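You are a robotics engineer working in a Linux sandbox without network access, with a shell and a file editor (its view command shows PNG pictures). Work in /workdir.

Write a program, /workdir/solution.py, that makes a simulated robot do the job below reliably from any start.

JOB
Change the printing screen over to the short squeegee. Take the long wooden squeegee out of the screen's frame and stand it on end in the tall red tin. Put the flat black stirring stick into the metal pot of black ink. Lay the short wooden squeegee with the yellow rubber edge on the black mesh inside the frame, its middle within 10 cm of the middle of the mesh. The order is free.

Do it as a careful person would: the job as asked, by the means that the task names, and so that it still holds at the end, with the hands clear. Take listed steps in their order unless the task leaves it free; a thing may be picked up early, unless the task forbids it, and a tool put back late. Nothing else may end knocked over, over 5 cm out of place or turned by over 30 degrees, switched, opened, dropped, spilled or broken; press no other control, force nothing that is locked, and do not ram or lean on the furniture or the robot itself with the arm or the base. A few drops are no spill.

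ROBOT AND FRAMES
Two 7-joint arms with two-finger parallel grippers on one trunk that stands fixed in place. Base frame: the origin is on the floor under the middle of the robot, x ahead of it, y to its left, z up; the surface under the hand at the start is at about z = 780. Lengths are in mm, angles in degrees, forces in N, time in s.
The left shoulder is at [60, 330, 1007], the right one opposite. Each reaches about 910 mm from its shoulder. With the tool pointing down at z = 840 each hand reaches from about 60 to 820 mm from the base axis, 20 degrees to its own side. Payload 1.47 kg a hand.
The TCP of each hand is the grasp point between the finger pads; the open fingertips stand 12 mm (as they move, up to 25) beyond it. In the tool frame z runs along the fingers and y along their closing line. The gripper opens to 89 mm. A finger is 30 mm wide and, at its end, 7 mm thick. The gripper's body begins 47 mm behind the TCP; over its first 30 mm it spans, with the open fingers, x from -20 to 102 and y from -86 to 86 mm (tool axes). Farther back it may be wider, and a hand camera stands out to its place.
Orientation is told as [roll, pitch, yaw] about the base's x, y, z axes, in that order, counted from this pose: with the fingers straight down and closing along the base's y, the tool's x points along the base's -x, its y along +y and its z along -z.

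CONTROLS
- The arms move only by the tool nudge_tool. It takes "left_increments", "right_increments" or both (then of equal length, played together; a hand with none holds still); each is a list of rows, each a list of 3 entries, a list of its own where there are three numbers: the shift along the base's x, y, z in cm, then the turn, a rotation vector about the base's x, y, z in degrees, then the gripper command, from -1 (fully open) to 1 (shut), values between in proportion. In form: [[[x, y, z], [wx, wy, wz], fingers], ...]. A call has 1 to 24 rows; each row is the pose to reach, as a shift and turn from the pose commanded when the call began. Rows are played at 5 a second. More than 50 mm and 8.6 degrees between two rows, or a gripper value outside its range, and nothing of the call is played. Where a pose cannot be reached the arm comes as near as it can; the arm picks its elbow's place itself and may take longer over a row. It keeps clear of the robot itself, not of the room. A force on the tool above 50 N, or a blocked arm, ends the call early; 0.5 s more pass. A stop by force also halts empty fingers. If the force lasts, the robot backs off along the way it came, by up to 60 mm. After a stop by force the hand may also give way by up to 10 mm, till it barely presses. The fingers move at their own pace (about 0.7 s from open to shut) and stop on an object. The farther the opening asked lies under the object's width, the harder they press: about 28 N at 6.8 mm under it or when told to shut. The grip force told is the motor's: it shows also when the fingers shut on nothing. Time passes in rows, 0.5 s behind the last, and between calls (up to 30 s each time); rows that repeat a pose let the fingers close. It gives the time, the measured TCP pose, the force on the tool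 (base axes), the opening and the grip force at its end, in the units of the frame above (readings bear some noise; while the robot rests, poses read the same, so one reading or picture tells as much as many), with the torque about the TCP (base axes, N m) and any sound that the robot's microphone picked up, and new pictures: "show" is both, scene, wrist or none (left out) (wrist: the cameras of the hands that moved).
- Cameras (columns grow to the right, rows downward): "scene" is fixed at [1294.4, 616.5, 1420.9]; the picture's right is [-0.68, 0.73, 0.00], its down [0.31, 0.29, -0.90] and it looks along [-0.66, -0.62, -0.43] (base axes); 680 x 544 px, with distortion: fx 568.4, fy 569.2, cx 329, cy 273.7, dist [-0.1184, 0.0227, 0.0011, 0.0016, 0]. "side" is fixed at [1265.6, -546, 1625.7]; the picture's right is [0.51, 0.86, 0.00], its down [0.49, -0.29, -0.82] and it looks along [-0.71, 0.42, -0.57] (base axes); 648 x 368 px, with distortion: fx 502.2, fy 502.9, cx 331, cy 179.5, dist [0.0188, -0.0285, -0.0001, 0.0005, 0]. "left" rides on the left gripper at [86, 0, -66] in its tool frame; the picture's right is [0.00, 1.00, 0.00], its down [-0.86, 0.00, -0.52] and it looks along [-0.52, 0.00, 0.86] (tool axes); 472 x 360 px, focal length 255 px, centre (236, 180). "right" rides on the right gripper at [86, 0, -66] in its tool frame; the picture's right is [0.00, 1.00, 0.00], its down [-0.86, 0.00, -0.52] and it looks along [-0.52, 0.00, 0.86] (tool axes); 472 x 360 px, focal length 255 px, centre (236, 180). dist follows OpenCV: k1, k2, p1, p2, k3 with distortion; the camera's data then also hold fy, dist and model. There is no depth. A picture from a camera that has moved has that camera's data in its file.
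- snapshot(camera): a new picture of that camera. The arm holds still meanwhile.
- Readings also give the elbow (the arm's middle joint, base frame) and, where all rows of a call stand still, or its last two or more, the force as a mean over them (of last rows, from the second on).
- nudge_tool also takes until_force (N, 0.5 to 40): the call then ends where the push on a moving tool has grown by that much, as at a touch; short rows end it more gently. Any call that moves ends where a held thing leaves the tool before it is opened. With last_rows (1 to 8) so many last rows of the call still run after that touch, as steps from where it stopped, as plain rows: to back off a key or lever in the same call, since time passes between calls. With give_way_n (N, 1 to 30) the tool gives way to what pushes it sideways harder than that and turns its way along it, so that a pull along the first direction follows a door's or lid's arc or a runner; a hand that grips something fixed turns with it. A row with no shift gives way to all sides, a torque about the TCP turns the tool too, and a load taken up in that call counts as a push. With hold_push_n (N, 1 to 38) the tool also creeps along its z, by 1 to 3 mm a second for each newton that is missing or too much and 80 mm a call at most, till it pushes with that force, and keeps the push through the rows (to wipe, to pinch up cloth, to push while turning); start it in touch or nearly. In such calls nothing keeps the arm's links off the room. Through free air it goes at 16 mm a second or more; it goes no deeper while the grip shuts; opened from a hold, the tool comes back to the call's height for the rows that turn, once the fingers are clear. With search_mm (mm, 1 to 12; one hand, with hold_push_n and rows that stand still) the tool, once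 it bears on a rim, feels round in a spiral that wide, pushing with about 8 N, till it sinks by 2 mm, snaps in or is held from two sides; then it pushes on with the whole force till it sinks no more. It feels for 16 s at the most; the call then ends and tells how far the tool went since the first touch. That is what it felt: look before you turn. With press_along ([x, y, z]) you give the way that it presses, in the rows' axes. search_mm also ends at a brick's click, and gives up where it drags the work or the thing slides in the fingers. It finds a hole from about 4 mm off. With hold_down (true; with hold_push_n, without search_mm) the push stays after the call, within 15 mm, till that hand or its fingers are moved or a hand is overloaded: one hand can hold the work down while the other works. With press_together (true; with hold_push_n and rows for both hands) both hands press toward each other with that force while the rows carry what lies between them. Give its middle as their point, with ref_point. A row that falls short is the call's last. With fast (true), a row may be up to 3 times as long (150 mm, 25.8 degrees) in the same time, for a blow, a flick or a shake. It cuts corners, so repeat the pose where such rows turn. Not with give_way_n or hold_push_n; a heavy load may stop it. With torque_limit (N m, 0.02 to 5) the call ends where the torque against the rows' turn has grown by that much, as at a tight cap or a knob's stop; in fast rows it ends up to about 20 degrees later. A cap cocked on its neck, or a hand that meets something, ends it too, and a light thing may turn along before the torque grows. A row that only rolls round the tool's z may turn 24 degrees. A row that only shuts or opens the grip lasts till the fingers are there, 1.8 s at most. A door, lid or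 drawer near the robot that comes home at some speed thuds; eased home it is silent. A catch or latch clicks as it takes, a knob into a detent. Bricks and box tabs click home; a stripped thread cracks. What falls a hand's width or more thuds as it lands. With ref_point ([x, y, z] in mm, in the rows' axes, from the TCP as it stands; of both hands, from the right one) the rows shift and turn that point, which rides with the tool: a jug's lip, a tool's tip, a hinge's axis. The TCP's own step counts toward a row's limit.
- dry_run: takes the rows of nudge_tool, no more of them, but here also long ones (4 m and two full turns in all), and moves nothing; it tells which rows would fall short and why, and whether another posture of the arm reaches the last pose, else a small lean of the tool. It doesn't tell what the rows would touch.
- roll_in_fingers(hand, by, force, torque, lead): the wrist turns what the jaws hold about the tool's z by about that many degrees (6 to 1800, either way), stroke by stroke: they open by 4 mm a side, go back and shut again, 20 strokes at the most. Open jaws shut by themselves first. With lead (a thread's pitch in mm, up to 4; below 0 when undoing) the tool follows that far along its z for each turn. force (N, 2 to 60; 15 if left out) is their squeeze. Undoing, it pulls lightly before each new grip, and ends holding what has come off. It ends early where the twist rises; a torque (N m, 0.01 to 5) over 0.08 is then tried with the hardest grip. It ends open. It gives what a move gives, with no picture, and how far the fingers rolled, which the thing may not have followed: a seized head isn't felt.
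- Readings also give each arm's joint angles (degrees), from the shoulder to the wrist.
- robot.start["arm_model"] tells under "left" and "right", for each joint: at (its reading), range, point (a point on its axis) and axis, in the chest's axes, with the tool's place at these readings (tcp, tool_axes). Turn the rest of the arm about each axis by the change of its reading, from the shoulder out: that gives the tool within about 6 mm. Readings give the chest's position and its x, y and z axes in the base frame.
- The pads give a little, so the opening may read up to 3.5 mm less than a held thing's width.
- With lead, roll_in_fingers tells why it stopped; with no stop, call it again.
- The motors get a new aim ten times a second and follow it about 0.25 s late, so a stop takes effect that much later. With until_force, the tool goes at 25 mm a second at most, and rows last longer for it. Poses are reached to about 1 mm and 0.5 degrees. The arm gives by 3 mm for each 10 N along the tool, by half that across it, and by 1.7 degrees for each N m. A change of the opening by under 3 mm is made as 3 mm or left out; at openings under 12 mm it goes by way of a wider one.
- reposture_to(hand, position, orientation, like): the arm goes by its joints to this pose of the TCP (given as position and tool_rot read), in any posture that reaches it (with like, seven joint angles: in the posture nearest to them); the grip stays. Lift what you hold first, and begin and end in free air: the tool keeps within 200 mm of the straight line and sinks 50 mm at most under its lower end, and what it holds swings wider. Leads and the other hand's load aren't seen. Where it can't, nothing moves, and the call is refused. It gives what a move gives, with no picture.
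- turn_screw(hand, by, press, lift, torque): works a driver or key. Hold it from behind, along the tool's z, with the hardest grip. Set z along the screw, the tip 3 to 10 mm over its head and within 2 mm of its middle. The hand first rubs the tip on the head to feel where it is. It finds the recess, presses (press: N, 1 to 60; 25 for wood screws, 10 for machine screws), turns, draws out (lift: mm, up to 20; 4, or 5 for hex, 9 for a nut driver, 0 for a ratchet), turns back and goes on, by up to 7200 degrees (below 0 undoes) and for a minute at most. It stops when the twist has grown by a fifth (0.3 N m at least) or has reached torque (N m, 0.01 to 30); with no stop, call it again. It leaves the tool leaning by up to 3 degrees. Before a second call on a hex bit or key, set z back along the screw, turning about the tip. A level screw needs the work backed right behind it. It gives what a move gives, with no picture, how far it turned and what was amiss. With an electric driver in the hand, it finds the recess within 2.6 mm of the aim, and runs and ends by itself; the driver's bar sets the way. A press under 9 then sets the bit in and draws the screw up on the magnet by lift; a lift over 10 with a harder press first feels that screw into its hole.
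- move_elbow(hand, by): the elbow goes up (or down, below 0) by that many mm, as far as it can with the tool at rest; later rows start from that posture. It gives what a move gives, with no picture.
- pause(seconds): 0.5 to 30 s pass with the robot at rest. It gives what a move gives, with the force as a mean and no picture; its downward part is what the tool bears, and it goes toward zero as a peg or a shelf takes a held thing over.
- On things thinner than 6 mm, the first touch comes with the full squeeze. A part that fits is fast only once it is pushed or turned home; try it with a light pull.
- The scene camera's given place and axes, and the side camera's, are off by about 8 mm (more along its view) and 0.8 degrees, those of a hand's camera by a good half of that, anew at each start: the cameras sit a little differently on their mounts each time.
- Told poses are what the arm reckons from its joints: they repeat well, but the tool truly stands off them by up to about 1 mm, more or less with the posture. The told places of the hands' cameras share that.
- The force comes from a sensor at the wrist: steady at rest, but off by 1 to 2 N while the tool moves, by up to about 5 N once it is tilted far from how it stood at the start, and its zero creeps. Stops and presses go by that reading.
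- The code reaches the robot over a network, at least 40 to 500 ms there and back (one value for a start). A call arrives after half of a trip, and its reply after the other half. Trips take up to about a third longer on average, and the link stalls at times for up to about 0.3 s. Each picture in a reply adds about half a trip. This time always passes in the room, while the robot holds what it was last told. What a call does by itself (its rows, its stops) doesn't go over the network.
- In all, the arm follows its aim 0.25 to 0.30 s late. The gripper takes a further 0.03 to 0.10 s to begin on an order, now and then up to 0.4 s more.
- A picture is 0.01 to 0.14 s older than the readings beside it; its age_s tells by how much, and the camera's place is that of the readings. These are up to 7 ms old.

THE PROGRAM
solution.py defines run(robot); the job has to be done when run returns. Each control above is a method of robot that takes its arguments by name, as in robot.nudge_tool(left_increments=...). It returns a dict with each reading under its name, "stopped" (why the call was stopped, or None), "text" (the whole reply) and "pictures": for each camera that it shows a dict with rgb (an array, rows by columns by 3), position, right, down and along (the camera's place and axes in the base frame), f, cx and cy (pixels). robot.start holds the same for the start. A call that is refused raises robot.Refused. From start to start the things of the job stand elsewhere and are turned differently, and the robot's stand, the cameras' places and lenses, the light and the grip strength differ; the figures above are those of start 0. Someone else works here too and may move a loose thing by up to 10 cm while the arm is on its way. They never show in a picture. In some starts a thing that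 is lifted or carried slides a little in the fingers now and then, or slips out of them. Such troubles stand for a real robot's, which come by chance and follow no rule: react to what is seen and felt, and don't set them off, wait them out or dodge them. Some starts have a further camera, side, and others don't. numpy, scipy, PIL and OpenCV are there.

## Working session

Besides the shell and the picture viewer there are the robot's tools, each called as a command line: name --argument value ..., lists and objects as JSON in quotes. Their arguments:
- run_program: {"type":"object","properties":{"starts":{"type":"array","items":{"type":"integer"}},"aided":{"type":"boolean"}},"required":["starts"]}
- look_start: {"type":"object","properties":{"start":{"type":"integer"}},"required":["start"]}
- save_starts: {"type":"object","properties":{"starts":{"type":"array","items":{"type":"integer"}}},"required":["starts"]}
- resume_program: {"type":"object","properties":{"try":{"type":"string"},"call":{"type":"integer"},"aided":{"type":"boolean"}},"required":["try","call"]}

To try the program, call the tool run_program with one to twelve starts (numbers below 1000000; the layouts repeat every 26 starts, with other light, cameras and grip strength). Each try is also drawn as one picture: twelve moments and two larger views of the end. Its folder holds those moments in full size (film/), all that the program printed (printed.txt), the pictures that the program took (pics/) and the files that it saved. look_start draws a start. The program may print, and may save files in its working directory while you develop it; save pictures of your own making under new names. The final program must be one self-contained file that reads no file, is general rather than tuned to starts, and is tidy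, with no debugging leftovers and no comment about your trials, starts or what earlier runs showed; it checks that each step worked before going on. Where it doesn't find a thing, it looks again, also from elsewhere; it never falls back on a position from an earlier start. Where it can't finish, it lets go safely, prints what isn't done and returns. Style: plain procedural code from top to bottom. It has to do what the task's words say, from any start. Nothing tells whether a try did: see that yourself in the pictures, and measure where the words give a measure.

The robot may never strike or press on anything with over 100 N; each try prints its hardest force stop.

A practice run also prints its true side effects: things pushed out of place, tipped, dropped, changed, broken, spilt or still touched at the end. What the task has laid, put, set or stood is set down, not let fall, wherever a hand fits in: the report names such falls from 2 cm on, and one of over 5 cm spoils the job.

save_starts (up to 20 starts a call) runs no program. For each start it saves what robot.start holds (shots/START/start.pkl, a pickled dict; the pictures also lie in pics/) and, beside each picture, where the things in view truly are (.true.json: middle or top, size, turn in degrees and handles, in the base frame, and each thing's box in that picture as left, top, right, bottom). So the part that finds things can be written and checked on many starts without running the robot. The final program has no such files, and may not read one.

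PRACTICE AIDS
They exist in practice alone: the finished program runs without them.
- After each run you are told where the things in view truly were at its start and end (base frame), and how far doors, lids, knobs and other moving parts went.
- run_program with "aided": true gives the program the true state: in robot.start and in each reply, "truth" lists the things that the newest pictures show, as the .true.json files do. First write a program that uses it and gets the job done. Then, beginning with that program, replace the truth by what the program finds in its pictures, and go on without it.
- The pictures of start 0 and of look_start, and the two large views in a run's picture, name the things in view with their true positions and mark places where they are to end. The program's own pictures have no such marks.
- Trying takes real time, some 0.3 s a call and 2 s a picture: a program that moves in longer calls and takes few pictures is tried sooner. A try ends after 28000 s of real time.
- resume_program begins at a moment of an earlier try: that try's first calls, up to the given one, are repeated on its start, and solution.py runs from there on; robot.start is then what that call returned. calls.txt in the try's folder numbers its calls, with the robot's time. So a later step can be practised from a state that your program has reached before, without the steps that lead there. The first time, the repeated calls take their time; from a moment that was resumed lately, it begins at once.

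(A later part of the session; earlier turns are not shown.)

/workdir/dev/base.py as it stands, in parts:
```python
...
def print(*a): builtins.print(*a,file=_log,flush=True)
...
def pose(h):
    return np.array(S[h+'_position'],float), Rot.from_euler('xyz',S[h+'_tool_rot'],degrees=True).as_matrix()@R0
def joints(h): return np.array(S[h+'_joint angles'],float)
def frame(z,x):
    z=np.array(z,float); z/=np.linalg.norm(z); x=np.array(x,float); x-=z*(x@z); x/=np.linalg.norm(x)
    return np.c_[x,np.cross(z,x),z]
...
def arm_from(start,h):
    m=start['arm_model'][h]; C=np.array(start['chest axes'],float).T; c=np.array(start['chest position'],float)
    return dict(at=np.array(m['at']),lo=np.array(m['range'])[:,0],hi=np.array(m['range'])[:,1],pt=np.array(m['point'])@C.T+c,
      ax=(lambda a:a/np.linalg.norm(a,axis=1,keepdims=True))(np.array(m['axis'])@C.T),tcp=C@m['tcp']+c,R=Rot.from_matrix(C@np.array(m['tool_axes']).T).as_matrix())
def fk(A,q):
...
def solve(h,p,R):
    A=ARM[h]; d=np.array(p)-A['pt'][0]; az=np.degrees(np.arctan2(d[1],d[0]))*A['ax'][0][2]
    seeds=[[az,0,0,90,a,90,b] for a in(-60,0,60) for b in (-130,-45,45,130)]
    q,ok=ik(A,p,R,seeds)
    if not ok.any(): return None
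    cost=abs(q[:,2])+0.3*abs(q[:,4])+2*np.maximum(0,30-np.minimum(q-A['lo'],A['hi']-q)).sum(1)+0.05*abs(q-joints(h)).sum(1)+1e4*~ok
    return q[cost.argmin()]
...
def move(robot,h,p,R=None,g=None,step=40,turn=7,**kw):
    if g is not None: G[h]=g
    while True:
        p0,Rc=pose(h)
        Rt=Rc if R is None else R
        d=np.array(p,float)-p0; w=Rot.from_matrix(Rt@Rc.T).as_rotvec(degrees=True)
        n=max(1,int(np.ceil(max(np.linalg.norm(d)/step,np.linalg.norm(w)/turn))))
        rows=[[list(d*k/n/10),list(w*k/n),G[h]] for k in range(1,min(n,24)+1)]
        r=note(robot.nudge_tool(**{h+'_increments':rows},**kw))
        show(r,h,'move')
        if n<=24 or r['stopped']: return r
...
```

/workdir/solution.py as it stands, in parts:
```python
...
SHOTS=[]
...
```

View /workdir/dev/m1.png

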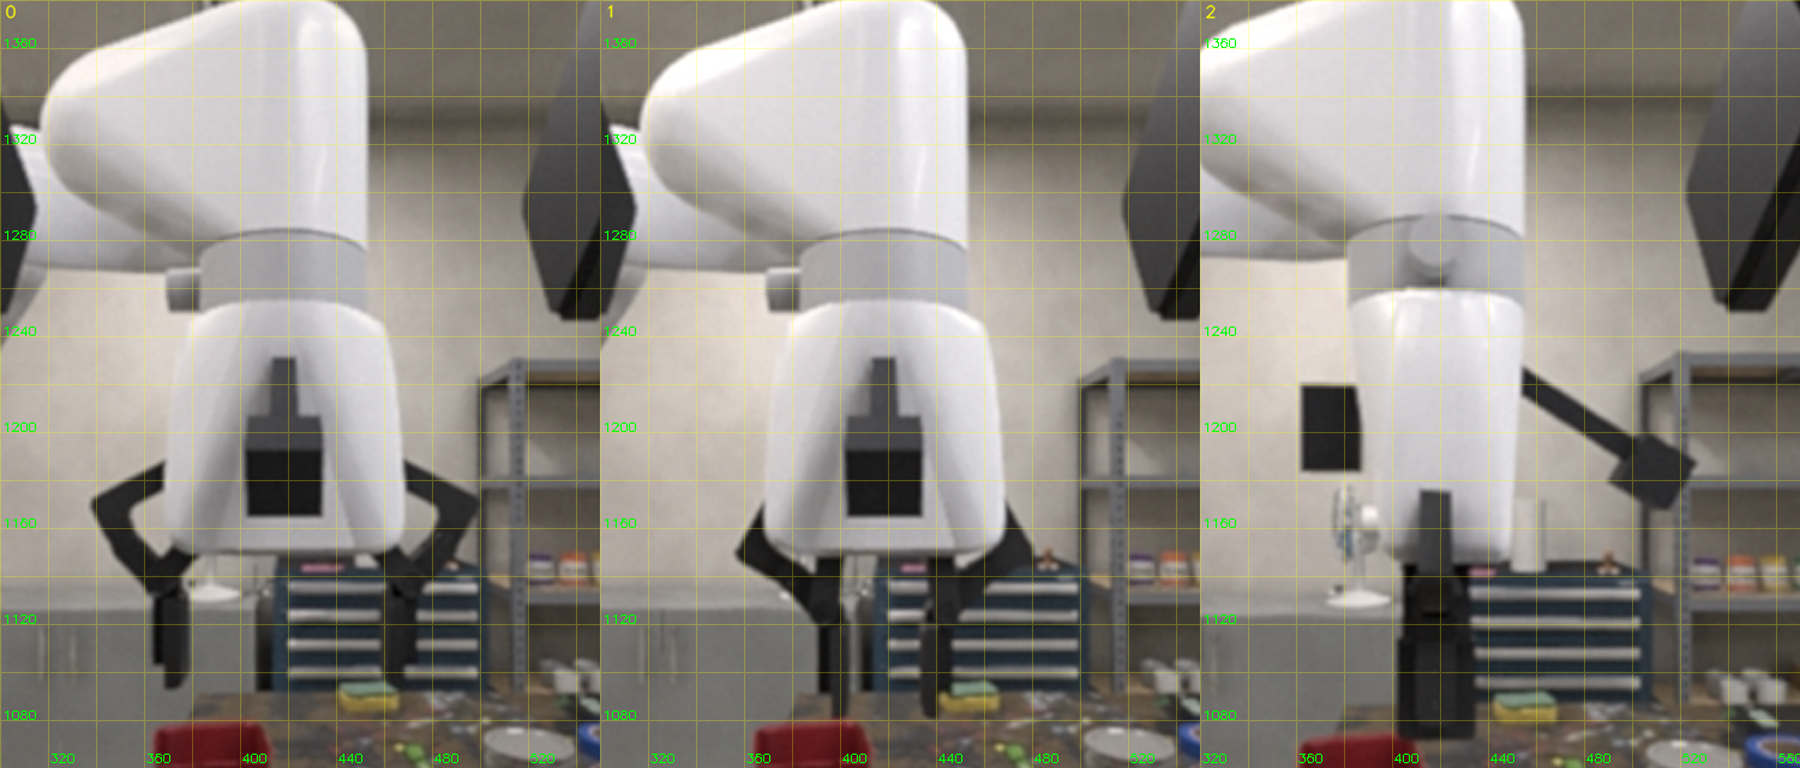

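View /workdir/dev/m2.png

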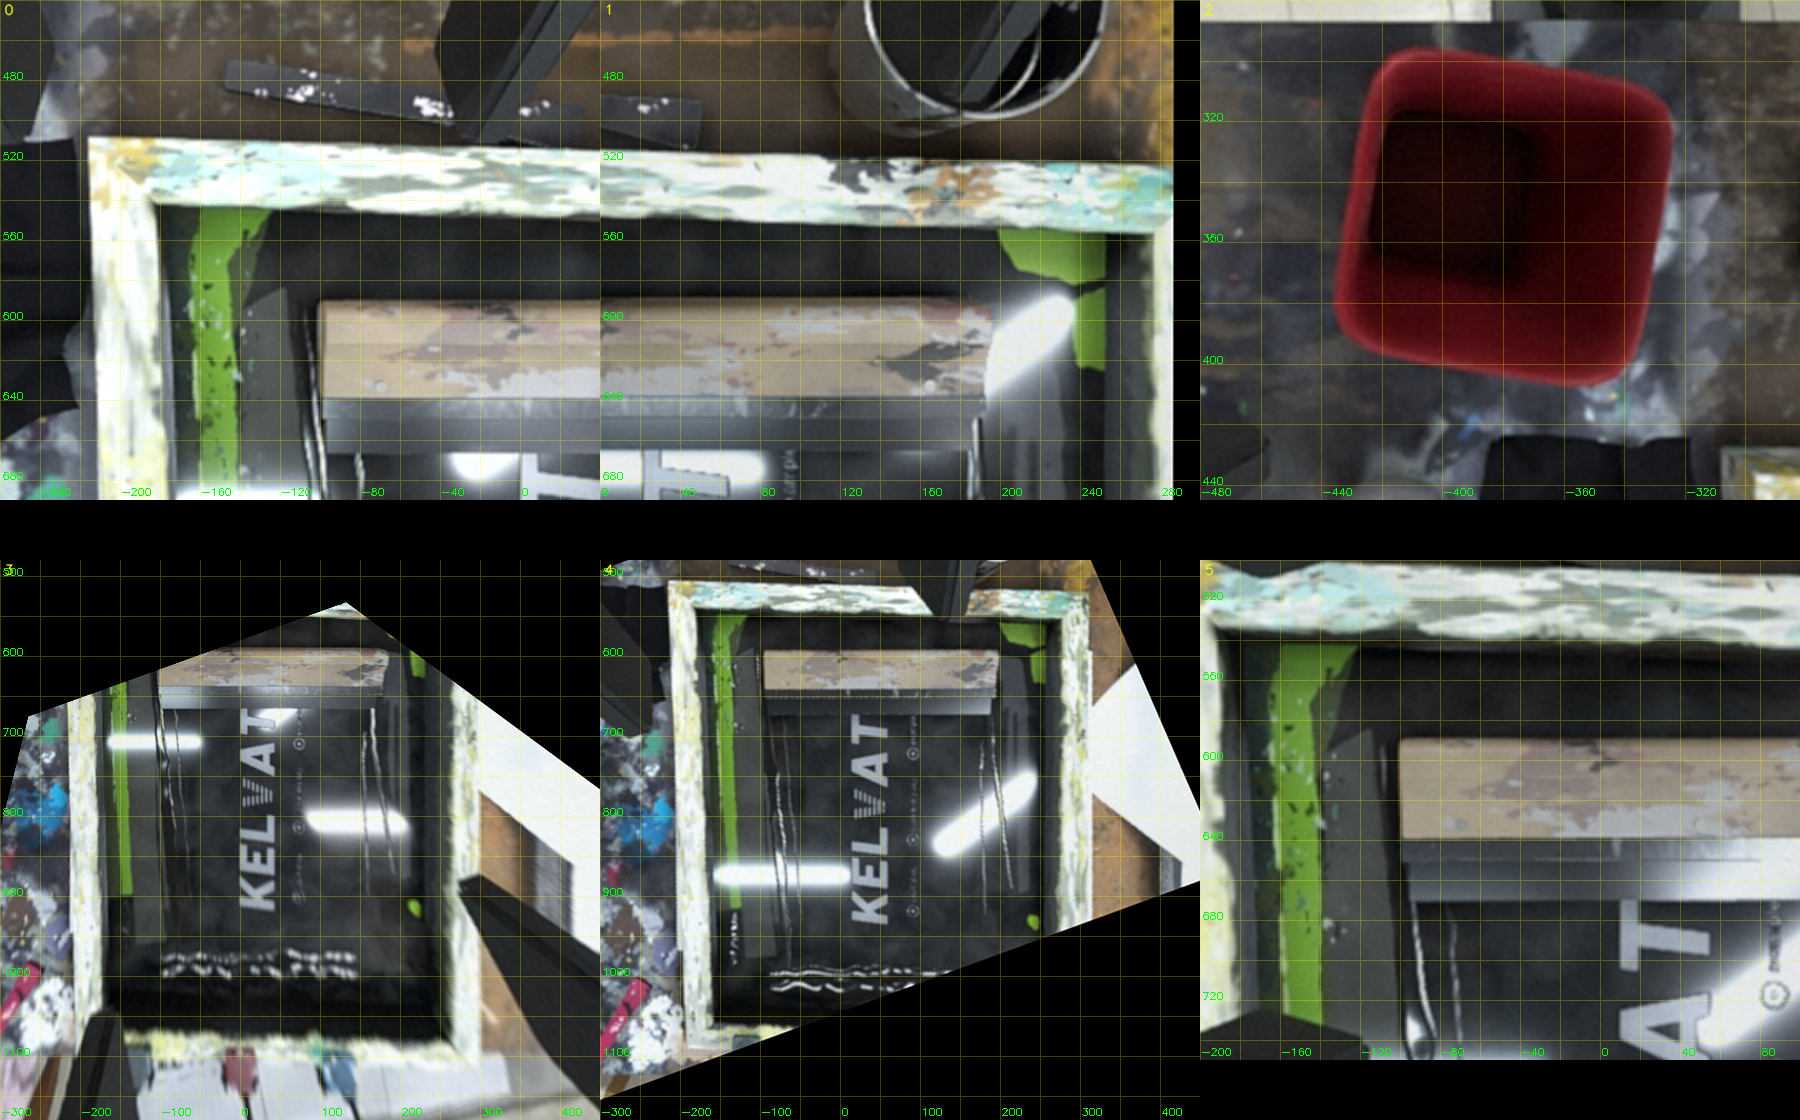

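```bash
cd /workdir; python3 - <<'E'
import pickle,numpy as np,cv2
s=pickle.load(open('shots/0/start.pkl','rb'))
def ray(p,u,v):
    K=np.array([[p['f'],0,p['cx']],[0,p['fy'],p['cy']],[0,0,1]])
    x,y=cv2.undistortPoints(np.array([[[u,v]]],float),K,p['dist'])[0,0]
    return p['position'],p['along']+x*p['right']+y*p['down']
for cam,uv in (('scene',(513,263)),('side',(263,151)),('scene',(390,247)),('scene',(610,330)),('side',(373,150))):
    o,d=ray(s['pictures'][cam],*uv); print(cam,o+d*(742-o[2])/d[2])
s=pickle.load(open('shots/4/start.pkl','rb'))
for uv in((555,20),(620,10),(585,100),(543,335)):
    o,d=ray(s['pictures']['scene'],*uv); print(o+d*(0-o[1])/d[1])
E
mkdir -p parts; cat > parts/10_head.py <<'E'
"""Change a printing screen over to the short squeegee.

Lengths are in mm and angles in degrees, in the robot's base frame.  The hand cameras are
calibrated on the table, the things are found by fitting their known shapes to the pictures,
and every move is checked against a coarse model of the arms and of what stands on the table.
"""
import cv2
import numpy as np
from scipy.optimize import least_squares
from scipy.spatial.transform import Rotation

HANDS = ("left", "right")
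UP = np.array([0.0, 0.0, 1.0])
FINGERS_DOWN = np.diag([-1.0, 1.0, -1.0])
WIDE_OPEN = 89.0

# Sizes of the things.
LENGTH = {"long": 295.0, "short": 150.0, "stick": 200.0}
WIDTH = {"long": 82.0, "short": 82.0, "stick": 21.0}
THICKNESS = {"long": 24.0, "short": 24.0, "stick": 7.0}
TIN_SIDE, TIN_CORNER, TIN_HEIGHT = 102.0, 17.0, 170.0
POT_RADIUS, POT_HEIGHT = 47.0, 85.0
FRAME_LENGTH, FRAME_WIDTH, FRAME_BAR, FRAME_HEIGHT = 600.0, 520.0, 35.0, 37.0
MESH_HEIGHT = 6.0
CLUTTER_HEIGHT = 260.0

now = {}        # the newest readings
arms = {}       # for each hand: its joints, its commanded pose and opening, what it holds
world = {}      # for each thing that has been found: x, y, heading
table = {"z": 780.0}


class Setback(Exception):
    """A step did not work out; the job is to be looked at and taken up again."""


# ---------------------------------------------------------------- geometry

def heading(angle):
    """Level unit vector(s) at this angle."""
    a = np.radians(angle)
    return np.stack([np.cos(a), np.sin(a), np.zeros_like(a)], -1)


def turn(axis, angle):
    return Rotation.from_rotvec(np.radians(angle) * np.asarray(axis, float)).as_matrix()


def tool_axes(angle, lean):
    """Fingers down, the camera on the side of this heading, the tips leaning toward it."""
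    u, a = heading(angle), np.radians(lean)
    z = u * np.sin(a) - UP * np.cos(a)
    x = u * np.cos(a) + UP * np.sin(a)
    return np.column_stack([x, np.cross(z, x), z])


def tip_reach(opening):
    """How far the fingertips stand beyond the TCP at this opening."""
    return np.sqrt(56.0 ** 2 - ((opening - 17.0) / 2) ** 2) - 31.0


def place_of(name, height=0.0):
    return np.array([world[name][0], world[name][1], table["z"] + height])


def in_frame(point):
    """Whether a point lies over the mesh."""
    d = np.asarray(point)[:2] - world["frame"][:2]
    along, across = d @ heading(world["frame"][2])[:2], d @ heading(world["frame"][2] + 90)[:2]
    return abs(along) < FRAME_LENGTH / 2 - FRAME_BAR and abs(across) < FRAME_WIDTH / 2 - FRAME_BAR


def floor_under(point):
    return table["z"] + (MESH_HEIGHT if "frame" in world and in_frame(point) else 0.0)

E
cat > parts/20_arm.py <<'E'

# ---------------------------------------------------------------- arm model

def read_arm_models(start):
    axes, origin = np.array(start["chest axes"], float).T, np.array(start["chest position"], float)
    for hand in HANDS:
        model = start["arm_model"][hand]
        joint_axes = np.array(model["axis"]) @ axes.T
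        arms[hand] = {
            "at": np.array(model["at"]),
            "low": np.array(model["range"])[:, 0],
            "high": np.array(model["range"])[:, 1],
            "points": np.array(model["point"]) @ axes.T + origin,
            "axes": joint_axes / np.linalg.norm(joint_axes, axis=1, keepdims=True),
            "tcp": axes @ model["tcp"] + origin,
            "tool": Rotation.from_matrix(axes @ np.array(model["tool_axes"]).T).as_matrix(),
            "opening": WIDE_OPEN,
            "load": np.zeros((0, 4)),
            "aim": measured_pose(hand),
            "mount": np.zeros(6),
        }


def forward(hand, q):
    """For rows of joint angles: the joints' and the TCP's places, the tool's axes, the joints' axes."""
    arm, q = arms[hand], np.atleast_2d(q)
    rot, shift = np.tile(np.eye(3), (len(q), 1, 1)), np.zeros((len(q), 3))
    points, axes = np.zeros((len(q), 8, 3)), np.zeros((len(q), 7, 3))
    for j in range(7):
        points[:, j], axes[:, j] = rot @ arm["points"][j] + shift, rot @ arm["axes"][j]
        a = np.radians(q[:, j] - arm["at"][j])[:, None, None]
        k = np.cross(np.eye(3), arm["axes"][j])
        rot = rot @ (np.eye(3) + np.sin(a) * k + (1 - np.cos(a)) * (k @ k))
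        shift = points[:, j] - rot @ arm["points"][j]
    points[:, 7] = rot @ arm["tcp"] + shift
    return points, rot @ arm["tool"], axes


def inverse(hand, position, axes, q, rounds):
    """Joint angles for rows of poses, from these seeds on, with the elbow kept up."""
    arm, q = arms[hand], np.array(q, float)
    for k in range(rounds):
        points, tool, joint_axes = forward(hand, q)
        error = np.hstack([(position - points[:, 7]) / 300,
                           Rotation.from_matrix(axes @ tool.transpose(0, 2, 1)).as_rotvec()])
        jac_t = np.concatenate([np.cross(joint_axes, points[:, 7:] - points[:, :7]) / 300, joint_axes], 2)
        jac = jac_t.transpose(0, 2, 1)
        pull = np.maximum(arm["low"] + 15 - q, 0) - np.maximum(q - arm["high"] + 15, 0)
        pull[:, 2] -= 0.6 * q[:, 2]
        pull = np.radians(pull)[..., None] * (0.5 if k < rounds - 5 else 0.0)
        step = jac_t @ np.linalg.solve(jac @ jac_t + 1e-3 * np.eye(6), error[..., None] - jac @ pull) + pull
        step = np.degrees(step[..., 0])
        step /= np.maximum(1, abs(step).max(1, keepdims=True) / 20)
        q = np.clip(q + step, arm["low"] + 3, arm["high"] - 3)
    return q, np.linalg.norm(error, axis=1) < 0.004


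def hand_spheres(opening):
    """The gripper as spheres (x, y, z, radius) in the tool frame; the first 24 are the fingers' ends."""
    tip, half = tip_reach(opening), opening / 2
    spheres = [(x, s * (half + 4.5), tip - back, 5.5)
               for s in (-1, 1) for x in (-10, 0, 10) for back in (5, 15, 25, 35)]
    spheres += [(0, s * (half + out), tip - back, 12) for s in (-1, 1) for out, back in ((9, 49), (18, 63), (27, 77))]
    spheres += [(x, y, -61, 14) for x in (-12, 12) for y in (-36, -12, 12, 36)]
    spheres += [(0, y, z, 34) for y in (-18, 18) for z in (-88, -120)]
    spheres += [(-42, 0, -100, 25), (88, 0, -72, 23), (58, 0, -102, 12), (0, 0, -160, 48), (0, 0, -205, 44),
                (0, 0, -247, 46)]
    return np.array(spheres, float)


def arm_spheres(hand, q, opening, load):
    """Centres and radii of the upper arm (3), the forearm (6), the hand and its load, for rows of joint angles."""
    points, tool, axes = forward(hand, q)
    shoulder, upper, elbow, wrist, tcp = (points[:, j] for j in (1, 2, 3, 5, 7))
    forearm = axes[:, 4] * np.sign(np.sum(axes[:, 4] * (wrist - elbow), 1, keepdims=True))
    links = [(shoulder + upper) / 2, upper, elbow] + [wrist - forearm * s for s in (330, 265, 200, 135, 70, 0)]
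    own = np.vstack([hand_spheres(opening), load])
    centres = np.concatenate([np.stack(links, 1), tcp[:, None] + own[:, :3] @ tool.transpose(0, 2, 1)], 1)
    return centres, np.concatenate([[75, 75, 75, 62, 55, 55, 58, 68, 68], own[:, 3]])


def block_distance(points, blocks):
    """Distance from points to the nearest upright block (x, y, heading, half length, half width, rounding, top)."""
    nearest = np.full(points.shape[:-1], 1e3)
    for x, y, angle, half_u, half_v, rounding, top in blocks:
        u = heading(angle)
        dx, dy = points[..., 0] - x, points[..., 1] - y
        a, b = abs(dx * u[0] + dy * u[1]) - half_u + rounding, abs(dy * u[0] - dx * u[1]) - half_v + rounding
        side = np.hypot(np.maximum(a, 0), np.maximum(b, 0)) + np.minimum(np.maximum(a, b), 0) - rounding
        over = points[..., 2] - top
        gap = np.hypot(np.maximum(side, 0), np.maximum(over, 0)) + np.minimum(np.maximum(side, over), 0)
        nearest = np.minimum(nearest, gap)
    return nearest


def obstacles(but=()):
    """What is known to stand on the table, as upright blocks."""
    z, blocks = table["z"], []
    if "frame" not in world:
        return [(700, 0, 0, 500, 1200, 0, z + CLUTTER_HEIGHT)]
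    for name, (x, y, angle) in world.items():
        if name in but:
            continue
        if name == "frame":
            for a, out, half in ((0, FRAME_LENGTH, FRAME_WIDTH), (90, FRAME_WIDTH, FRAME_LENGTH)):
                for side in (-1, 1):
                    bar = place_of(name) + side * heading(angle + a) * (out - FRAME_BAR) / 2
                    blocks.append((bar[0], bar[1], angle + a, FRAME_BAR / 2, half / 2, 0, z + FRAME_HEIGHT))
        elif name == "tin":
            blocks.append((x, y, angle, TIN_SIDE / 2 + 4, TIN_SIDE / 2 + 4, TIN_CORNER, z + TIN_HEIGHT + 4))
        elif name == "pot":
            blocks.append((x, y, 0, POT_RADIUS + 3, POT_RADIUS + 3, POT_RADIUS + 3, z + POT_HEIGHT + 3))
        elif name == "long in tin":
            blocks.append((x, y, 0, 70, 70, 70, z + LENGTH["long"] + 15))
        elif name == "stick in pot":
            blocks.append((x, y, 0, 110, 110, 110, z + LENGTH["stick"] + 10))
        else:
            top = floor_under((x, y)) + THICKNESS[name] + 2
            blocks.append((x, y, angle, LENGTH[name] / 2, WIDTH[name] / 2 + 3, 0, top))
    return blocks


def clutter():
    """The table beside and behind the frame, where tall things may stand."""
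    if "frame" not in world:
        return []
    angle, top = world["frame"][2], table["z"] + CLUTTER_HEIGHT
    middle, u, v = place_of("frame"), heading(angle), heading(angle + 90)
    beside = [middle + 230 * u + side * (FRAME_WIDTH / 2 + 590) * v for side in (-1, 1)]
    behind = middle + (FRAME_LENGTH / 2 + 470) * u
    return [(p[0], p[1], angle, 500, 500, 0, top) for p in beside + [behind]]


def clearance(hand, q, opening, load, but=()):
    """For rows of joint angles: the least gap to anything known, and the least gap to the clutter."""
    other = HANDS[hand == "left"]
    centres, radii = arm_spheres(hand, q, opening, load)
    trunk = [(*arms[h]["points"][0][:2], 0, 75, 75, 75, arms[h]["points"][0][2] + 70) for h in HANDS]
    mast = [(-10, 0, 0, 45, 45, 45, 2000)]
    gap = block_distance(centres, obstacles(but) + mast)
    gap[:, 3:] = np.minimum(gap[:, 3:], block_distance(centres[:, 3:], trunk))
    rigid = np.ones(len(radii), bool)
    rigid[9:33] = False
    rigid[len(radii) - len(load):] = False
    gap[:, rigid] = np.minimum(gap[:, rigid], centres[:, rigid, 2] - table["z"] - MESH_HEIGHT)
    for j in range(2):
        gap[:, 8:] = np.minimum(gap[:, 8:], np.linalg.norm(centres[:, 8:] - centres[:, j:j + 1], axis=2) - radii[j])
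    far_centres, far_radii = arm_spheres(other, joint_angles(other), arms[other]["opening"], arms[other]["load"])
    for centre, radius in zip(far_centres[0], far_radii):
        if radius > 20:
            gap = np.minimum(gap, np.linalg.norm(centres - centre, axis=2) - radius - 25)
    return (gap - radii).min(1), (block_distance(centres, clutter()) - radii).min(1)


def strain(q):
    """How near rows of joint angles are to a limit or to a posture that the arm follows badly."""
    low = np.array([-135, -85, -35, 35, -110, 22, -135])
    high = np.array([135, 85, 35, 163, 110, 150, 135])
    return (np.maximum(low - q, 0) + np.maximum(q - high, 0)).sum(-1) + 0.03 * abs(q[..., 4]) + 0.03 * abs(q[..., 6])


def rate_routes(hand, routes, opening, load=np.zeros((0, 4)), but=()):
    """For routes (lists of equally many poses): the joint angles along each, and a cost (inf if it can't be done)."""
    positions = np.array([[p for p, _ in route] for route in routes])
    axes = np.array([[a for _, a in route] for route in routes])
    arm, count, steps = arms[hand], len(routes), len(routes[0])
    reach = positions[:, 0] - 200 * axes[:, 0, :, 2] - arm["points"][0]
    seeds = np.tile([0.0, 0, 0, 100, 0, 80, 0], (2, count, 1))
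    seeds[:, :, 0] = np.degrees(np.arctan2(reach[:, 1], reach[:, 0])) * np.sign(arm["axes"][0][2])
    seeds[:, :, 6] = [[-80], [80]]
    q, cost, path = seeds.reshape(-1, 7), np.zeros(2 * count), []
    for k in range(steps):
        q, reached = inverse(hand, np.tile(positions[:, k], (2, 1)), np.tile(axes[:, k], (2, 1, 1)), q, 20 if k else 45)
        gap, gap_to_clutter = clearance(hand, q, opening, load, but)
        here = strain(q) + 2 * np.maximum(15 - gap, 0) + 0.3 * np.maximum(-gap_to_clutter, 0)
        if k:
            here += np.maximum(abs(q - path[-1]).max(1) - 45, 0)
        cost = np.maximum(cost, np.where(reached & (gap > 0), here, np.inf))
        path.append(q)
    path, cost = np.stack(path, 1).reshape(2, count, steps, 7), cost.reshape(2, count)
    return path[cost.argmin(0), np.arange(count)], cost.min(0)


# ---------------------------------------------------------------- moving

def note(reply):
    now.update({key: value for key, value in reply.items() if key.startswith(HANDS)})
    return reply


def measured_pose(hand):
    axes = Rotation.from_euler("xyz", now[hand + "_tool_rot"], degrees=True).as_matrix() @ FINGERS_DOWN
    return np.array(now[hand + "_position"], float), axes


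def joint_angles(hand):
    return np.array(now[hand + "_joint angles"], float)


def nudge(robot, hand, poses, **options):
    """Play these poses as rows; tells whether the call was stopped."""
    arm = arms[hand]
    position, axes = arm["aim"]
    fingers = float(np.clip(1 - 2 * arm["opening"] / WIDE_OPEN, -1, 1)) if len(arm["load"]) == 0 else 1.0
    rows = [[((p - position) / 10).tolist(), Rotation.from_matrix(a @ axes.T).as_rotvec(degrees=True).tolist(), fingers]
            for p, a in poses]
    reply = note(getattr(robot, "nudge_tool")(**{hand + "_increments": rows}, **options))
    missed = np.linalg.norm(measured_pose(hand)[0] - poses[-1][0]) > 6
    arm["aim"] = measured_pose(hand) if reply["stopped"] or missed else poses[-1]
    return bool(reply["stopped"] or missed)


def glide(robot, hand, poses, step=25.0, **options):
    """Go along straight lines through these poses; tells whether something stopped the hand."""
    rows, (position, axes) = [], arms[hand]["aim"]
    for goal, goal_axes in poses:
        spin = Rotation.from_matrix(goal_axes @ axes.T).as_rotvec()
        count = int(max(np.linalg.norm(goal - position) / step, np.degrees(np.linalg.norm(spin)) / 4)) + 1
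        rows += [(position + (goal - position) * t, Rotation.from_rotvec(spin * t).as_matrix() @ axes)
                 for t in np.arange(1, count + 1) / count]
        position, axes = goal, goal_axes
    return any(nudge(robot, hand, rows[k:k + 24], **options) for k in range(0, len(rows), 24))


def shift(robot, hand, by, step=25.0, **options):
    position, axes = arms[hand]["aim"]
    return glide(robot, hand, [(position + by, axes)], step, **options)


def set_fingers(robot, hand, opening):
    arms[hand]["opening"], arms[hand]["load"] = opening, np.zeros((0, 4))
    nudge(robot, hand, [arms[hand]["aim"]] * 4)


def joint_path(hand, goal):
    """Postures to go through by straight joint moves, so that the arm keeps clear."""
    arm, start = arms[hand], joint_angles(hand)
    spread = np.random.default_rng(0).normal(size=(150, 7)) * [25, 25, 8, 25, 25, 30, 30]
    vias = (start + goal) / 2 + np.vstack([np.zeros(7), spread * np.linspace(0.3, 1.5, 150)[:, None]])
    vias = np.clip(vias, arm["low"] + 10, arm["high"] - 10)
    t = np.linspace(0, 1, 11)[:, None]
    for tried in (vias[:1], vias):
        paths = np.concatenate([start + t * (tried[:, None] - start), tried[:, None] + t * (goal - tried[:, None])], 1)
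        gap, gap_to_clutter = (g.reshape(len(tried), -1) for g in
                               clearance(hand, paths.reshape(-1, 7), arm["opening"], arm["load"]))
        height = forward(hand, paths.reshape(-1, 7))[0][:, 7, 2].reshape(len(tried), -1)
        wanted = [np.minimum(g[0, [0, -1]].min(), most) for g, most in ((gap, 35), (gap_to_clutter, 15), (height, 1e4))]
        lack = (np.maximum(wanted[0] - gap.min(1), 0) + 0.4 * np.maximum(wanted[1] - gap_to_clutter.min(1), 0)
                + 0.2 * np.maximum(wanted[2] - 15 - height.min(1), 0))
        best = np.argmin(lack + 0.05 * np.linalg.norm(tried - vias[0], axis=1))
        if lack[best] < 3:
            break
    if gap[best].min() < min(wanted[0] - 3, 0):
        raise Setback("no clear way for the %s arm" % hand)
    return [goal] if best == 0 else [vias[best], goal]


def travel(robot, hand, goal):
    """Bring the arm into this posture through free air."""
    if abs(goal - joint_angles(hand)).max() < 1:
        return
    for corner in joint_path(hand, goal):
        start = joint_angles(hand)
        hops = int((abs(corner - start) / [45, 35, 45, 45, 60, 50, 90]).max()) + 1
        for k in range(1, hops + 1):
            q = start + (corner - start) * k / hops
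            points, tool, _ = forward(hand, q)
            angles = Rotation.from_matrix(tool[0] @ FINGERS_DOWN).as_euler("xyz", degrees=True)
            try:
                reply = note(robot.reposture_to(hand=hand, position=points[0, 7].tolist(),
                                                orientation=angles.tolist(), like=q.tolist()))
            except robot.Refused:
                raise Setback("the %s arm refused a move" % hand)
            if reply["stopped"]:
                arms[hand]["aim"] = measured_pose(hand)
                raise Setback("the %s arm was stopped on its way" % hand)
            arms[hand]["aim"] = points[0, 7], tool[0]


def go_to_best(robot, hand, poses, extra_cost=0.0, but=()):
    """Travel to the easiest of these poses."""
    path, cost = rate_routes(hand, [[pose] for pose in poses], arms[hand]["opening"], arms[hand]["load"], but)
    cost = cost + extra_cost + 0.03 * abs(path[:, 0] - joint_angles(hand)).sum(1)
    if not np.isfinite(cost.min()):
        raise Setback("the %s hand can't get there" % hand)
    travel(robot, hand, path[cost.argmin(), 0])


def park(robot, hand):
    """Put the hand high up at its own side."""
    side = np.sign(arms[hand]["points"][0][1])
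    goal = (np.array([220.0, side * 620, table["z"] + 480]), tool_axes(side * 60, 10))
    go_to_best(robot, hand, [goal])

E
```

```text
scene [-162.81209828  -14.01572654  742.        ]
side [-95.21022884  -7.24752518 742.        ]
scene [  -9.55990985 -349.25192559  742.        ]
scene [ 29.03597637 335.05505118 742.        ]
side [ 88.04094051 315.2444135  742.        ]
[  26.37053657    0.         1524.63213065]
[-158.95774888    0.         1559.56469034]
[ -90.81791166    0.         1363.13221298]
[-85.80525704   0.         760.70815412]
```

```bash
cd /workdir; sed -i 's/mast = \[(-10, 0, 0, 45, 45, 45, 2000)\]/mast = [(-90, 0, 0, 60, 60, 60, 2000)]/; s/getattr(robot, "nudge_tool")/robot.nudge_tool/' parts/20_arm.py
cat > parts/60_jobs.py <<'E'

# ---------------------------------------------------------------- taking and putting down

def grasp_pose(name, flip, along, lean):
    """The fingertips just off the floor, across the thing, `along` from its middle toward the camera's side."""
    angle = world[name][2] + 180 * flip
    axes = tool_axes(angle, lean)
    tips = place_of(name) + along * heading(angle)
    tips[2] = floor_under(tips) + 1.5 + 15 * abs(np.sin(np.radians(lean)))
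    return tips - tip_reach(WIDTH[name]) * axes[:, 2], axes


def raised(pose, by):
    return pose[0] + by * UP, pose[1]


def hold_at(name, pose):
    """How the thing would lie in a hand at this pose: its middle's x and z, and its angle from z toward x."""
    position, axes = pose
    middle = place_of(name)
    middle[2] = floor_under(middle) + min(THICKNESS[name] / 2, 10)
    x, _, z = (middle - position) @ axes
    return np.array([x, z, np.degrees(np.arccos(axes[2, 0]))])


def held_line(hold):
    """Middle and direction of a held thing in the tool frame."""
    a = np.radians(hold[2])
    return np.array([hold[0], 0, hold[1]]), np.array([np.sin(a), 0, np.cos(a)])


def load_spheres(name, hold):
    middle, direction = held_line(hold)
    radius = THICKNESS[name] / 2 + 4
    return np.array([[*(middle + s * direction + [0, y, 0]), radius]
                     for s in np.linspace(-1, 1, 9) * (LENGTH[name] / 2 - radius / 2)
                     for y in np.array([-1, 0, 1]) * (WIDTH[name] / 2 - radius / 2)])


def pose_for_end(name, hold, end, angle, slant):
    """Tool pose that has the held thing's far end at this point, pointing down and by `slant` toward the heading."""
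    middle, direction = held_line(hold)
    axes = tool_axes(angle, slant - hold[2])
    return end - axes @ (middle + direction * LENGTH[name] / 2), axes


def opening_for(name):
    return min(WIDE_OPEN, WIDTH[name] + 15)


def choose_grasp(name, options, route_after):
    """The easiest of these grasps (hand, flip, along, lean, cost), and the posture above it."""
    best = (np.inf, None, None)
    for hand in sorted({option[0] for option in options}):
        own = [option for option in options if option[0] == hand]
        poses = [grasp_pose(name, *option[1:4]) for option in own]
        routes = [[raised(pose, h) for h in (150, 80, 30, 0)] + route_after(pose, option)
                  for pose, option in zip(poses, own)]
        path, cost = rate_routes(hand, routes, opening_for(name), but=[name])
        cost += [option[4] for option in own]
        if cost.min() < best[0]:
            best = (cost.min(), own[cost.argmin()], path[cost.argmin(), 0])
    if best[1] is None:
        raise Setback("no way to grasp the %s" % TITLE[name])
    return best[1], best[2]


def take(robot, name, options, route_after=lambda pose, option: []):
    """Grip the thing where it lies; gives the hand, how the thing lies in it, and the grasp."""
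    option, above = choose_grasp(name, options, route_after)
    hand = option[0]
    park(robot, HANDS[hand == "left"])
    set_fingers(robot, hand, opening_for(name))
    travel(robot, hand, above)
    for height in (150, 40):
        glide(robot, hand, [raised(grasp_pose(name, *option[1:4]), height)])
        if check_place(robot, hand, name) > 12:
            raise Setback("the %s has been moved" % TITLE[name])
    pose = grasp_pose(name, *option[1:4])
    closing = (tip_reach(WIDTH[name]) - tip_reach(opening_for(name))) * -pose[1][2, 2]
    glide(robot, hand, [raised(pose, 30)])
    touched = glide(robot, hand, [raised(pose, -closing - 7)], step=4, until_force=3)
    above_floor = measured_pose(hand)[0][2] - (pose[0][2] - 1.5 - closing)
    if not touched or above_floor > 3.5:
        raise Setback("the fingers did not come down beside the %s" % TITLE[name])
    pose = raised(pose, above_floor)
    glide(robot, hand, [pose])
    hold = hold_at(name, raised(pose, -above_floor))
    arms[hand]["opening"], arms[hand]["load"] = WIDTH[name], load_spheres(name, hold)
    nudge(robot, hand, [pose] * 4)
    check_grip(hand, name)
    del world[name]
    return hand, hold, option


def check_grip(hand, name):
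    if abs(now[hand + "_grip_width"] - WIDTH[name]) > (9 if name == "stick" else 4):
        raise Setback("the %s is not in the hand" % TITLE[name])


def carry(robot, hand, name, poses, step=25.0):
    stopped = glide(robot, hand, poses, step)
    check_grip(hand, name)
    if stopped:
        raise Setback("the hand with the %s was stopped" % TITLE[name])


def swing_route(pose, option):
    """The grip goes up round the long squeegee's far end, so that it turns in the jaws and comes to hang."""
    radius = LENGTH["long"] / 2 - option[2]
    toward = np.cross(UP, pose[1][:, 1])
    arc = [(pose[0] + radius * (0.8 * (1 - np.cos(a)) * toward + np.sin(a) * UP), pose[1])
           for a in np.radians([15, 30, 45, 60])]
    return arc + [(arc[-1][0] + 45 * UP - 40 * toward, pose[1])]


def stand_long_squeegee(robot):
    options = [("right", flip, 33 - LENGTH["long"] / 2 + 15 * np.cos(np.radians(lean)), lean, abs(lean - 42) / 3)
               for flip in (0, 1) for lean in (30, 36, 42)]
    hand, hold, option = take(robot, "long", options, swing_route)
    carry(robot, hand, "long", swing_route(arms[hand]["aim"], option), step=12)
    corner = np.array([-15, 0, tip_reach(WIDTH["long"])])
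    middle = corner + turn([0, 1, 0], -60) @ (held_line(hold)[0] - corner)
    hold = check_hold(robot, hand, "long", np.array([middle[0], middle[2], hold[2] - 60]))
    ends = lambda h: [pose_for_end("long", hold, place_of("tin", h), world["tin"][2] + 45 + 90 * k, 0) for k in range(4)]
    routes = list(zip(*[ends(h) for h in (TIN_HEIGHT + 35, 110, 5)]))
    path, cost = rate_routes(hand, routes, WIDTH["long"], arms[hand]["load"], but=["tin"])
    k = np.argmin(cost + 0.03 * abs(path[:, 0] - joint_angles(hand)).sum(1))
    print(cost, path[k].round())
    carry(robot, hand, "long", [raised(arms[hand]["aim"], 0)])
    travel(robot, hand, path[k, 0])
    check_grip(hand, "long")
    for _ in range(2):
        hold = check_hold(robot, hand, "long", hold)
        check_place(robot, hand, "tin")
        carry(robot, hand, "long", [ends(TIN_HEIGHT + 25)[k]])
    stopped = glide(robot, hand, [ends(-15)[k]], step=5, until_force=3)
    check_grip(hand, "long")
    set_fingers(robot, hand, WIDE_OPEN)
    world["long in tin"] = world["tin"].copy()
    position, axes = arms[hand]["aim"]
    glide(robot, hand, [(position - 75 * axes[:, 2], axes)], step=12)
    shift(robot, hand, 60 * UP)


def lay_short_squeegee(robot):
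    options = [(hand, flip, along, lean, abs(along) / 3 + abs(lean - 30) / 3)
               for hand in HANDS for flip in (0, 1) for along in (-20, 0, 20) for lean in (0, 15, 30, 40)]
    hand, hold, option = take(robot, "short", options)
    carry(robot, hand, "short", [raised(arms[hand]["aim"], 110)])
    hold = check_hold(robot, hand, "short", hold)
    middle = place_of("frame", MESH_HEIGHT + 10)
    inward = (arms[hand]["points"][0] - middle) * [1, 1, 0]
    inward /= np.linalg.norm(inward)
    choices = [(off, angle) for off in (0, 20, 40, 60) for angle in range(0, 360, 15)]
    lying = [pose_for_end("short", hold, middle + off * inward + heading(angle) * LENGTH["short"] / 2, angle, 90)
             for off, angle in choices]
    path, cost = rate_routes(hand, [[raised(pose, h) for h in (120, 60, 5)] for pose in lying], WIDTH["short"],
                             arms[hand]["load"])
    k = np.argmin(cost + [off / 3 for off, _ in choices] + 0.03 * abs(path[:, 0] - joint_angles(hand)).sum(1))
    print(choices[k], cost[k], path[k].round())
    travel(robot, hand, path[k, 0])
    check_grip(hand, "short")
    carry(robot, hand, "short", [raised(lying[k], 30)])
    glide(robot, hand, [raised(lying[k], -10)], step=4, until_force=4)
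    check_grip(hand, "short")
    set_fingers(robot, hand, WIDE_OPEN)
    shift(robot, hand, 30 * UP, step=8)
    shift(robot, hand, 100 * UP)


def pot_route(hold, angle):
    """Into the pot nearly upright, then leaning from the far wall to the near rim."""
    middle, u = place_of("pot"), heading(angle)
    steps = [(5, POT_HEIGHT + 25, 15), (5, POT_HEIGHT - 20, 15), (20, 20, 22), (33, 6, 38)]
    return [pose_for_end("stick", hold, middle + out * u + height * UP, angle, slant) for out, height, slant in steps]


def put_stick_in_pot(robot):
    options = [(hand, flip, along, lean, 40 * flip + abs(along + 60) / 3 + abs(lean - 40) / 3)
               for hand in HANDS for flip in (0, 1) for along in (-75, -60, -45) for lean in (0, 10, 20, 30, 40)]
    hand, hold, option = take(robot, "stick", options)
    carry(robot, hand, "stick", [raised(arms[hand]["aim"], 130)])
    hold = check_hold(robot, hand, "stick", hold)
    angles = np.arange(0, 360, 15)
    path, cost = rate_routes(hand, [pot_route(hold, angle) for angle in angles], WIDTH["stick"] + 20)
    k = np.argmin(cost + 0.03 * abs(path[:, 0] - joint_angles(hand)).sum(1))
    print(angles[k], cost[k], path[k].round())
    travel(robot, hand, path[k, 0])
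    check_grip(hand, "stick")
    hold = check_hold(robot, hand, "stick", hold)
    check_place(robot, hand, "pot")
    route = pot_route(hold, angles[k])
    carry(robot, hand, "stick", route[:1])
    glide(robot, hand, route[1:] + [raised(route[-1], -10)], step=4, until_force=2)
    check_grip(hand, "stick")
    set_fingers(robot, hand, WIDTH["stick"] + 25)
    position, axes = arms[hand]["aim"]
    glide(robot, hand, [(position - 60 * axes[:, 2], axes)], step=12)
    shift(robot, hand, 60 * UP)
    world["stick in pot"] = world["pot"].copy()

E
cat > dev/aided.py <<'E'
import builtins, pickle
np.set_printoptions(suppress=True,precision=1,linewidth=200)
_log=open('log.txt','w')
def print(*a): builtins.print(*a,file=_log,flush=True)
TITLE={"long":"long squeegee","short":"short squeegee","stick":"black ink stirrer","tin":"red tool tin","pot":"black ink pot","frame":"screen mesh"}
T={}; LAST={}; SHOTS=[]
class Spy:
    def __init__(s,r): s.r=r; s.Refused=r.Refused; s.start=r.start; s.n=0; s.take(r.start)
    def take(s,rep):
        for t in rep.get('truth',[]): T[t['name']]=t
    def __getattr__(s,k):
        def f(**kw):
            s.n+=1
            try: rep=getattr(s.r,k)(**kw)
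            except s.Refused as e: print(s.n,k,'REFUSED',e); raise
            s.take(rep)
            h=kw.get('hand') or ('left' if 'left_increments' in kw else 'right' if 'right_increments' in kw else None)
            if k=='snapshot':
                c=kw['camera']; SHOTS.append(dict(n=s.n,cam=c,pic=rep['pictures'][c],now=dict(now),T={n:T[v] for n,v in TITLE.items() if v in T})); print(s.n,'snap',c)
            if h and h+'_position' in rep:
                p=np.array(rep[h+'_position']); R=Rotation.from_euler('xyz',rep[h+'_tool_rot'],degrees=True).as_matrix()@FINGERS_DOWN
                msg=''
                for n,v in TITLE.items():
                    if v not in T or n=='frame': continue
                    c=np.array(T[v]['centre']); loc=(c-p)@R
                    if n in LAST and np.linalg.norm(c-LAST[n][0])>2.5:
                        msg+=f" |{n} {c} y{T[v]['yaw']} t{T[v]['tilt']} {T[v]['foot_top_z']}"+(f" inhand {loc}"+(' SHIFT' if np.linalg.norm(loc-LAST[n][1])>3 else '') if len(arms[h]['load']) else ' MOVED')
                    LAST[n]=(c,loc)
                print(s.n,rep.get('t'),k[:5],h[0],p,np.array(rep[h+'_tool_rot']),'q',np.array(rep[h+'_joint angles']).round().astype(int),'Fz',rep[h+'_wrist_force'][2],'w',rep[h+'_grip_width'],('STOP '+rep['stopped'][-150:][:90]) if rep['stopped'] else '',[(a,b) for a,b in rep.items() if 'sound' in a or 'hear' in a] or '',msg)
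            return rep
        return f
def true_pose(n):
    t=T[TITLE[n]]
    if n=='frame': return np.array([t['top'][0]+4,t['top'][1],-1.5])
    return np.array([*t['centre'][:2],t['yaw']])
E
cat > dev/aided_run.py <<'E'
def check_place(robot,hand,name):
    robot.snapshot(camera=hand)
    old=world[name]; world[name]=true_pose(name)
    return np.linalg.norm(old[:2]-world[name][:2])
def check_hold(robot,hand,name,hold):
    robot.snapshot(camera=hand)
    p,R=measured_pose(hand); loc=(np.array(T[TITLE[name]]['centre'])-p)@R
    new=np.array([loc[0],loc[2],hold[2]])
    if name=='long': new[2]=np.degrees(np.arctan2(loc[0]+8,loc[2]-8))
    print('hold',hold,new); arms[hand]['load']=load_spheres(name,new)
    return new
def run(robot):
    robot=Spy(robot)
    note(robot.start); read_arm_models(robot.start)
    for n in TITLE: world[n]=true_pose(n)
    park(robot,'left'); park(robot,'right')
    for job,n in ((stand_long_squeegee,'long'),(lay_short_squeegee,'short'),(put_stick_in_pot,'stick')):
        for k in range(3):
            try:
                print('JOB',n); job(robot); break
            except Setback as e:
                print('SETBACK',e); builtins.print('setback',e)
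                for h in HANDS:
                    if measured_pose(h)[0][2]<950: shift(robot,h,100*UP)
                    set_fingers(robot,h,89)
                robot.pause(seconds=2); robot.snapshot(camera='scene')
                for m in (n,'tin','pot'): world[m]=true_pose(m)
                print(T[TITLE[n]])
    park(robot,'left'); park(robot,'right')
    pickle.dump(SHOTS,open('shots.pkl','wb'))
E
cat parts/10_head.py parts/20_arm.py parts/60_jobs.py dev/aided.py dev/aided_run.py > solution.py; python3 -c "import solution"; rm -f log.txt
```

```text
(no output)
```

run_program --starts '[4]' --aided true

```text
start 4: the program ran to its end; ended at 161 s after 106 calls; force stops 0; side effects: none; picture: runs/008_start4/film.png
truly, at the start (base frame, mm): long squeegee middle [634.0, 48.0, 796.0], turned -90.0 degrees; red tool tin middle [335.0, -418.0, 865.0], turned -140.0 degrees; black ink stirrer middle [380.0, 135.0, 783.0], turned -9.0 degrees; black ink pot middle [430.0, 289.0, 823.0], turned -105.0 degrees; short squeegee middle [374.0, -95.0, 790.0], turned -90.0 degrees; screen mesh top [810.0, 48.0, 786.0], turned -90.0 degrees
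truly, at the end (base frame, mm): long squeegee middle [335.0, -418.0, 931.0], turned -120.0 degrees; red tool tin middle [335.0, -418.0, 865.0], turned -140.0 degrees; black ink stirrer middle [380.0, 135.0, 783.0], turned -9.0 degrees; black ink pot middle [430.0, 289.0, 823.0], turned -105.0 degrees; short squeegee middle [796.0, 39.0, 796.0], turned -150.0 degrees; screen mesh top [810.0, 48.0, 786.0], turned -90.0 degrees
truly, parts that move: printing screen turns from 0 (shut) to 100 (open) degrees: -0 at the start, -0 to -0 on the way, -0 at the end; middle wing screw turns from 0 (shut) to 180 (open) degrees: 0 at the start, 0 to 0 on the way, 0 at the end; right wing screw turns from 0 (shut) to 180 (open) degrees: 0 at the start, 0 to 0 on the way, 0 at the end; left wing screw turns from 0 (shut) to 180 (open) degrees: 0 at the start, 0 to 0 on the way, 0 at the end
setback the fingers did not come down beside the black ink stirrer
setback the fingers did not come down beside the black ink stirrer
setback the fingers did not come down beside the black ink stirrer
```

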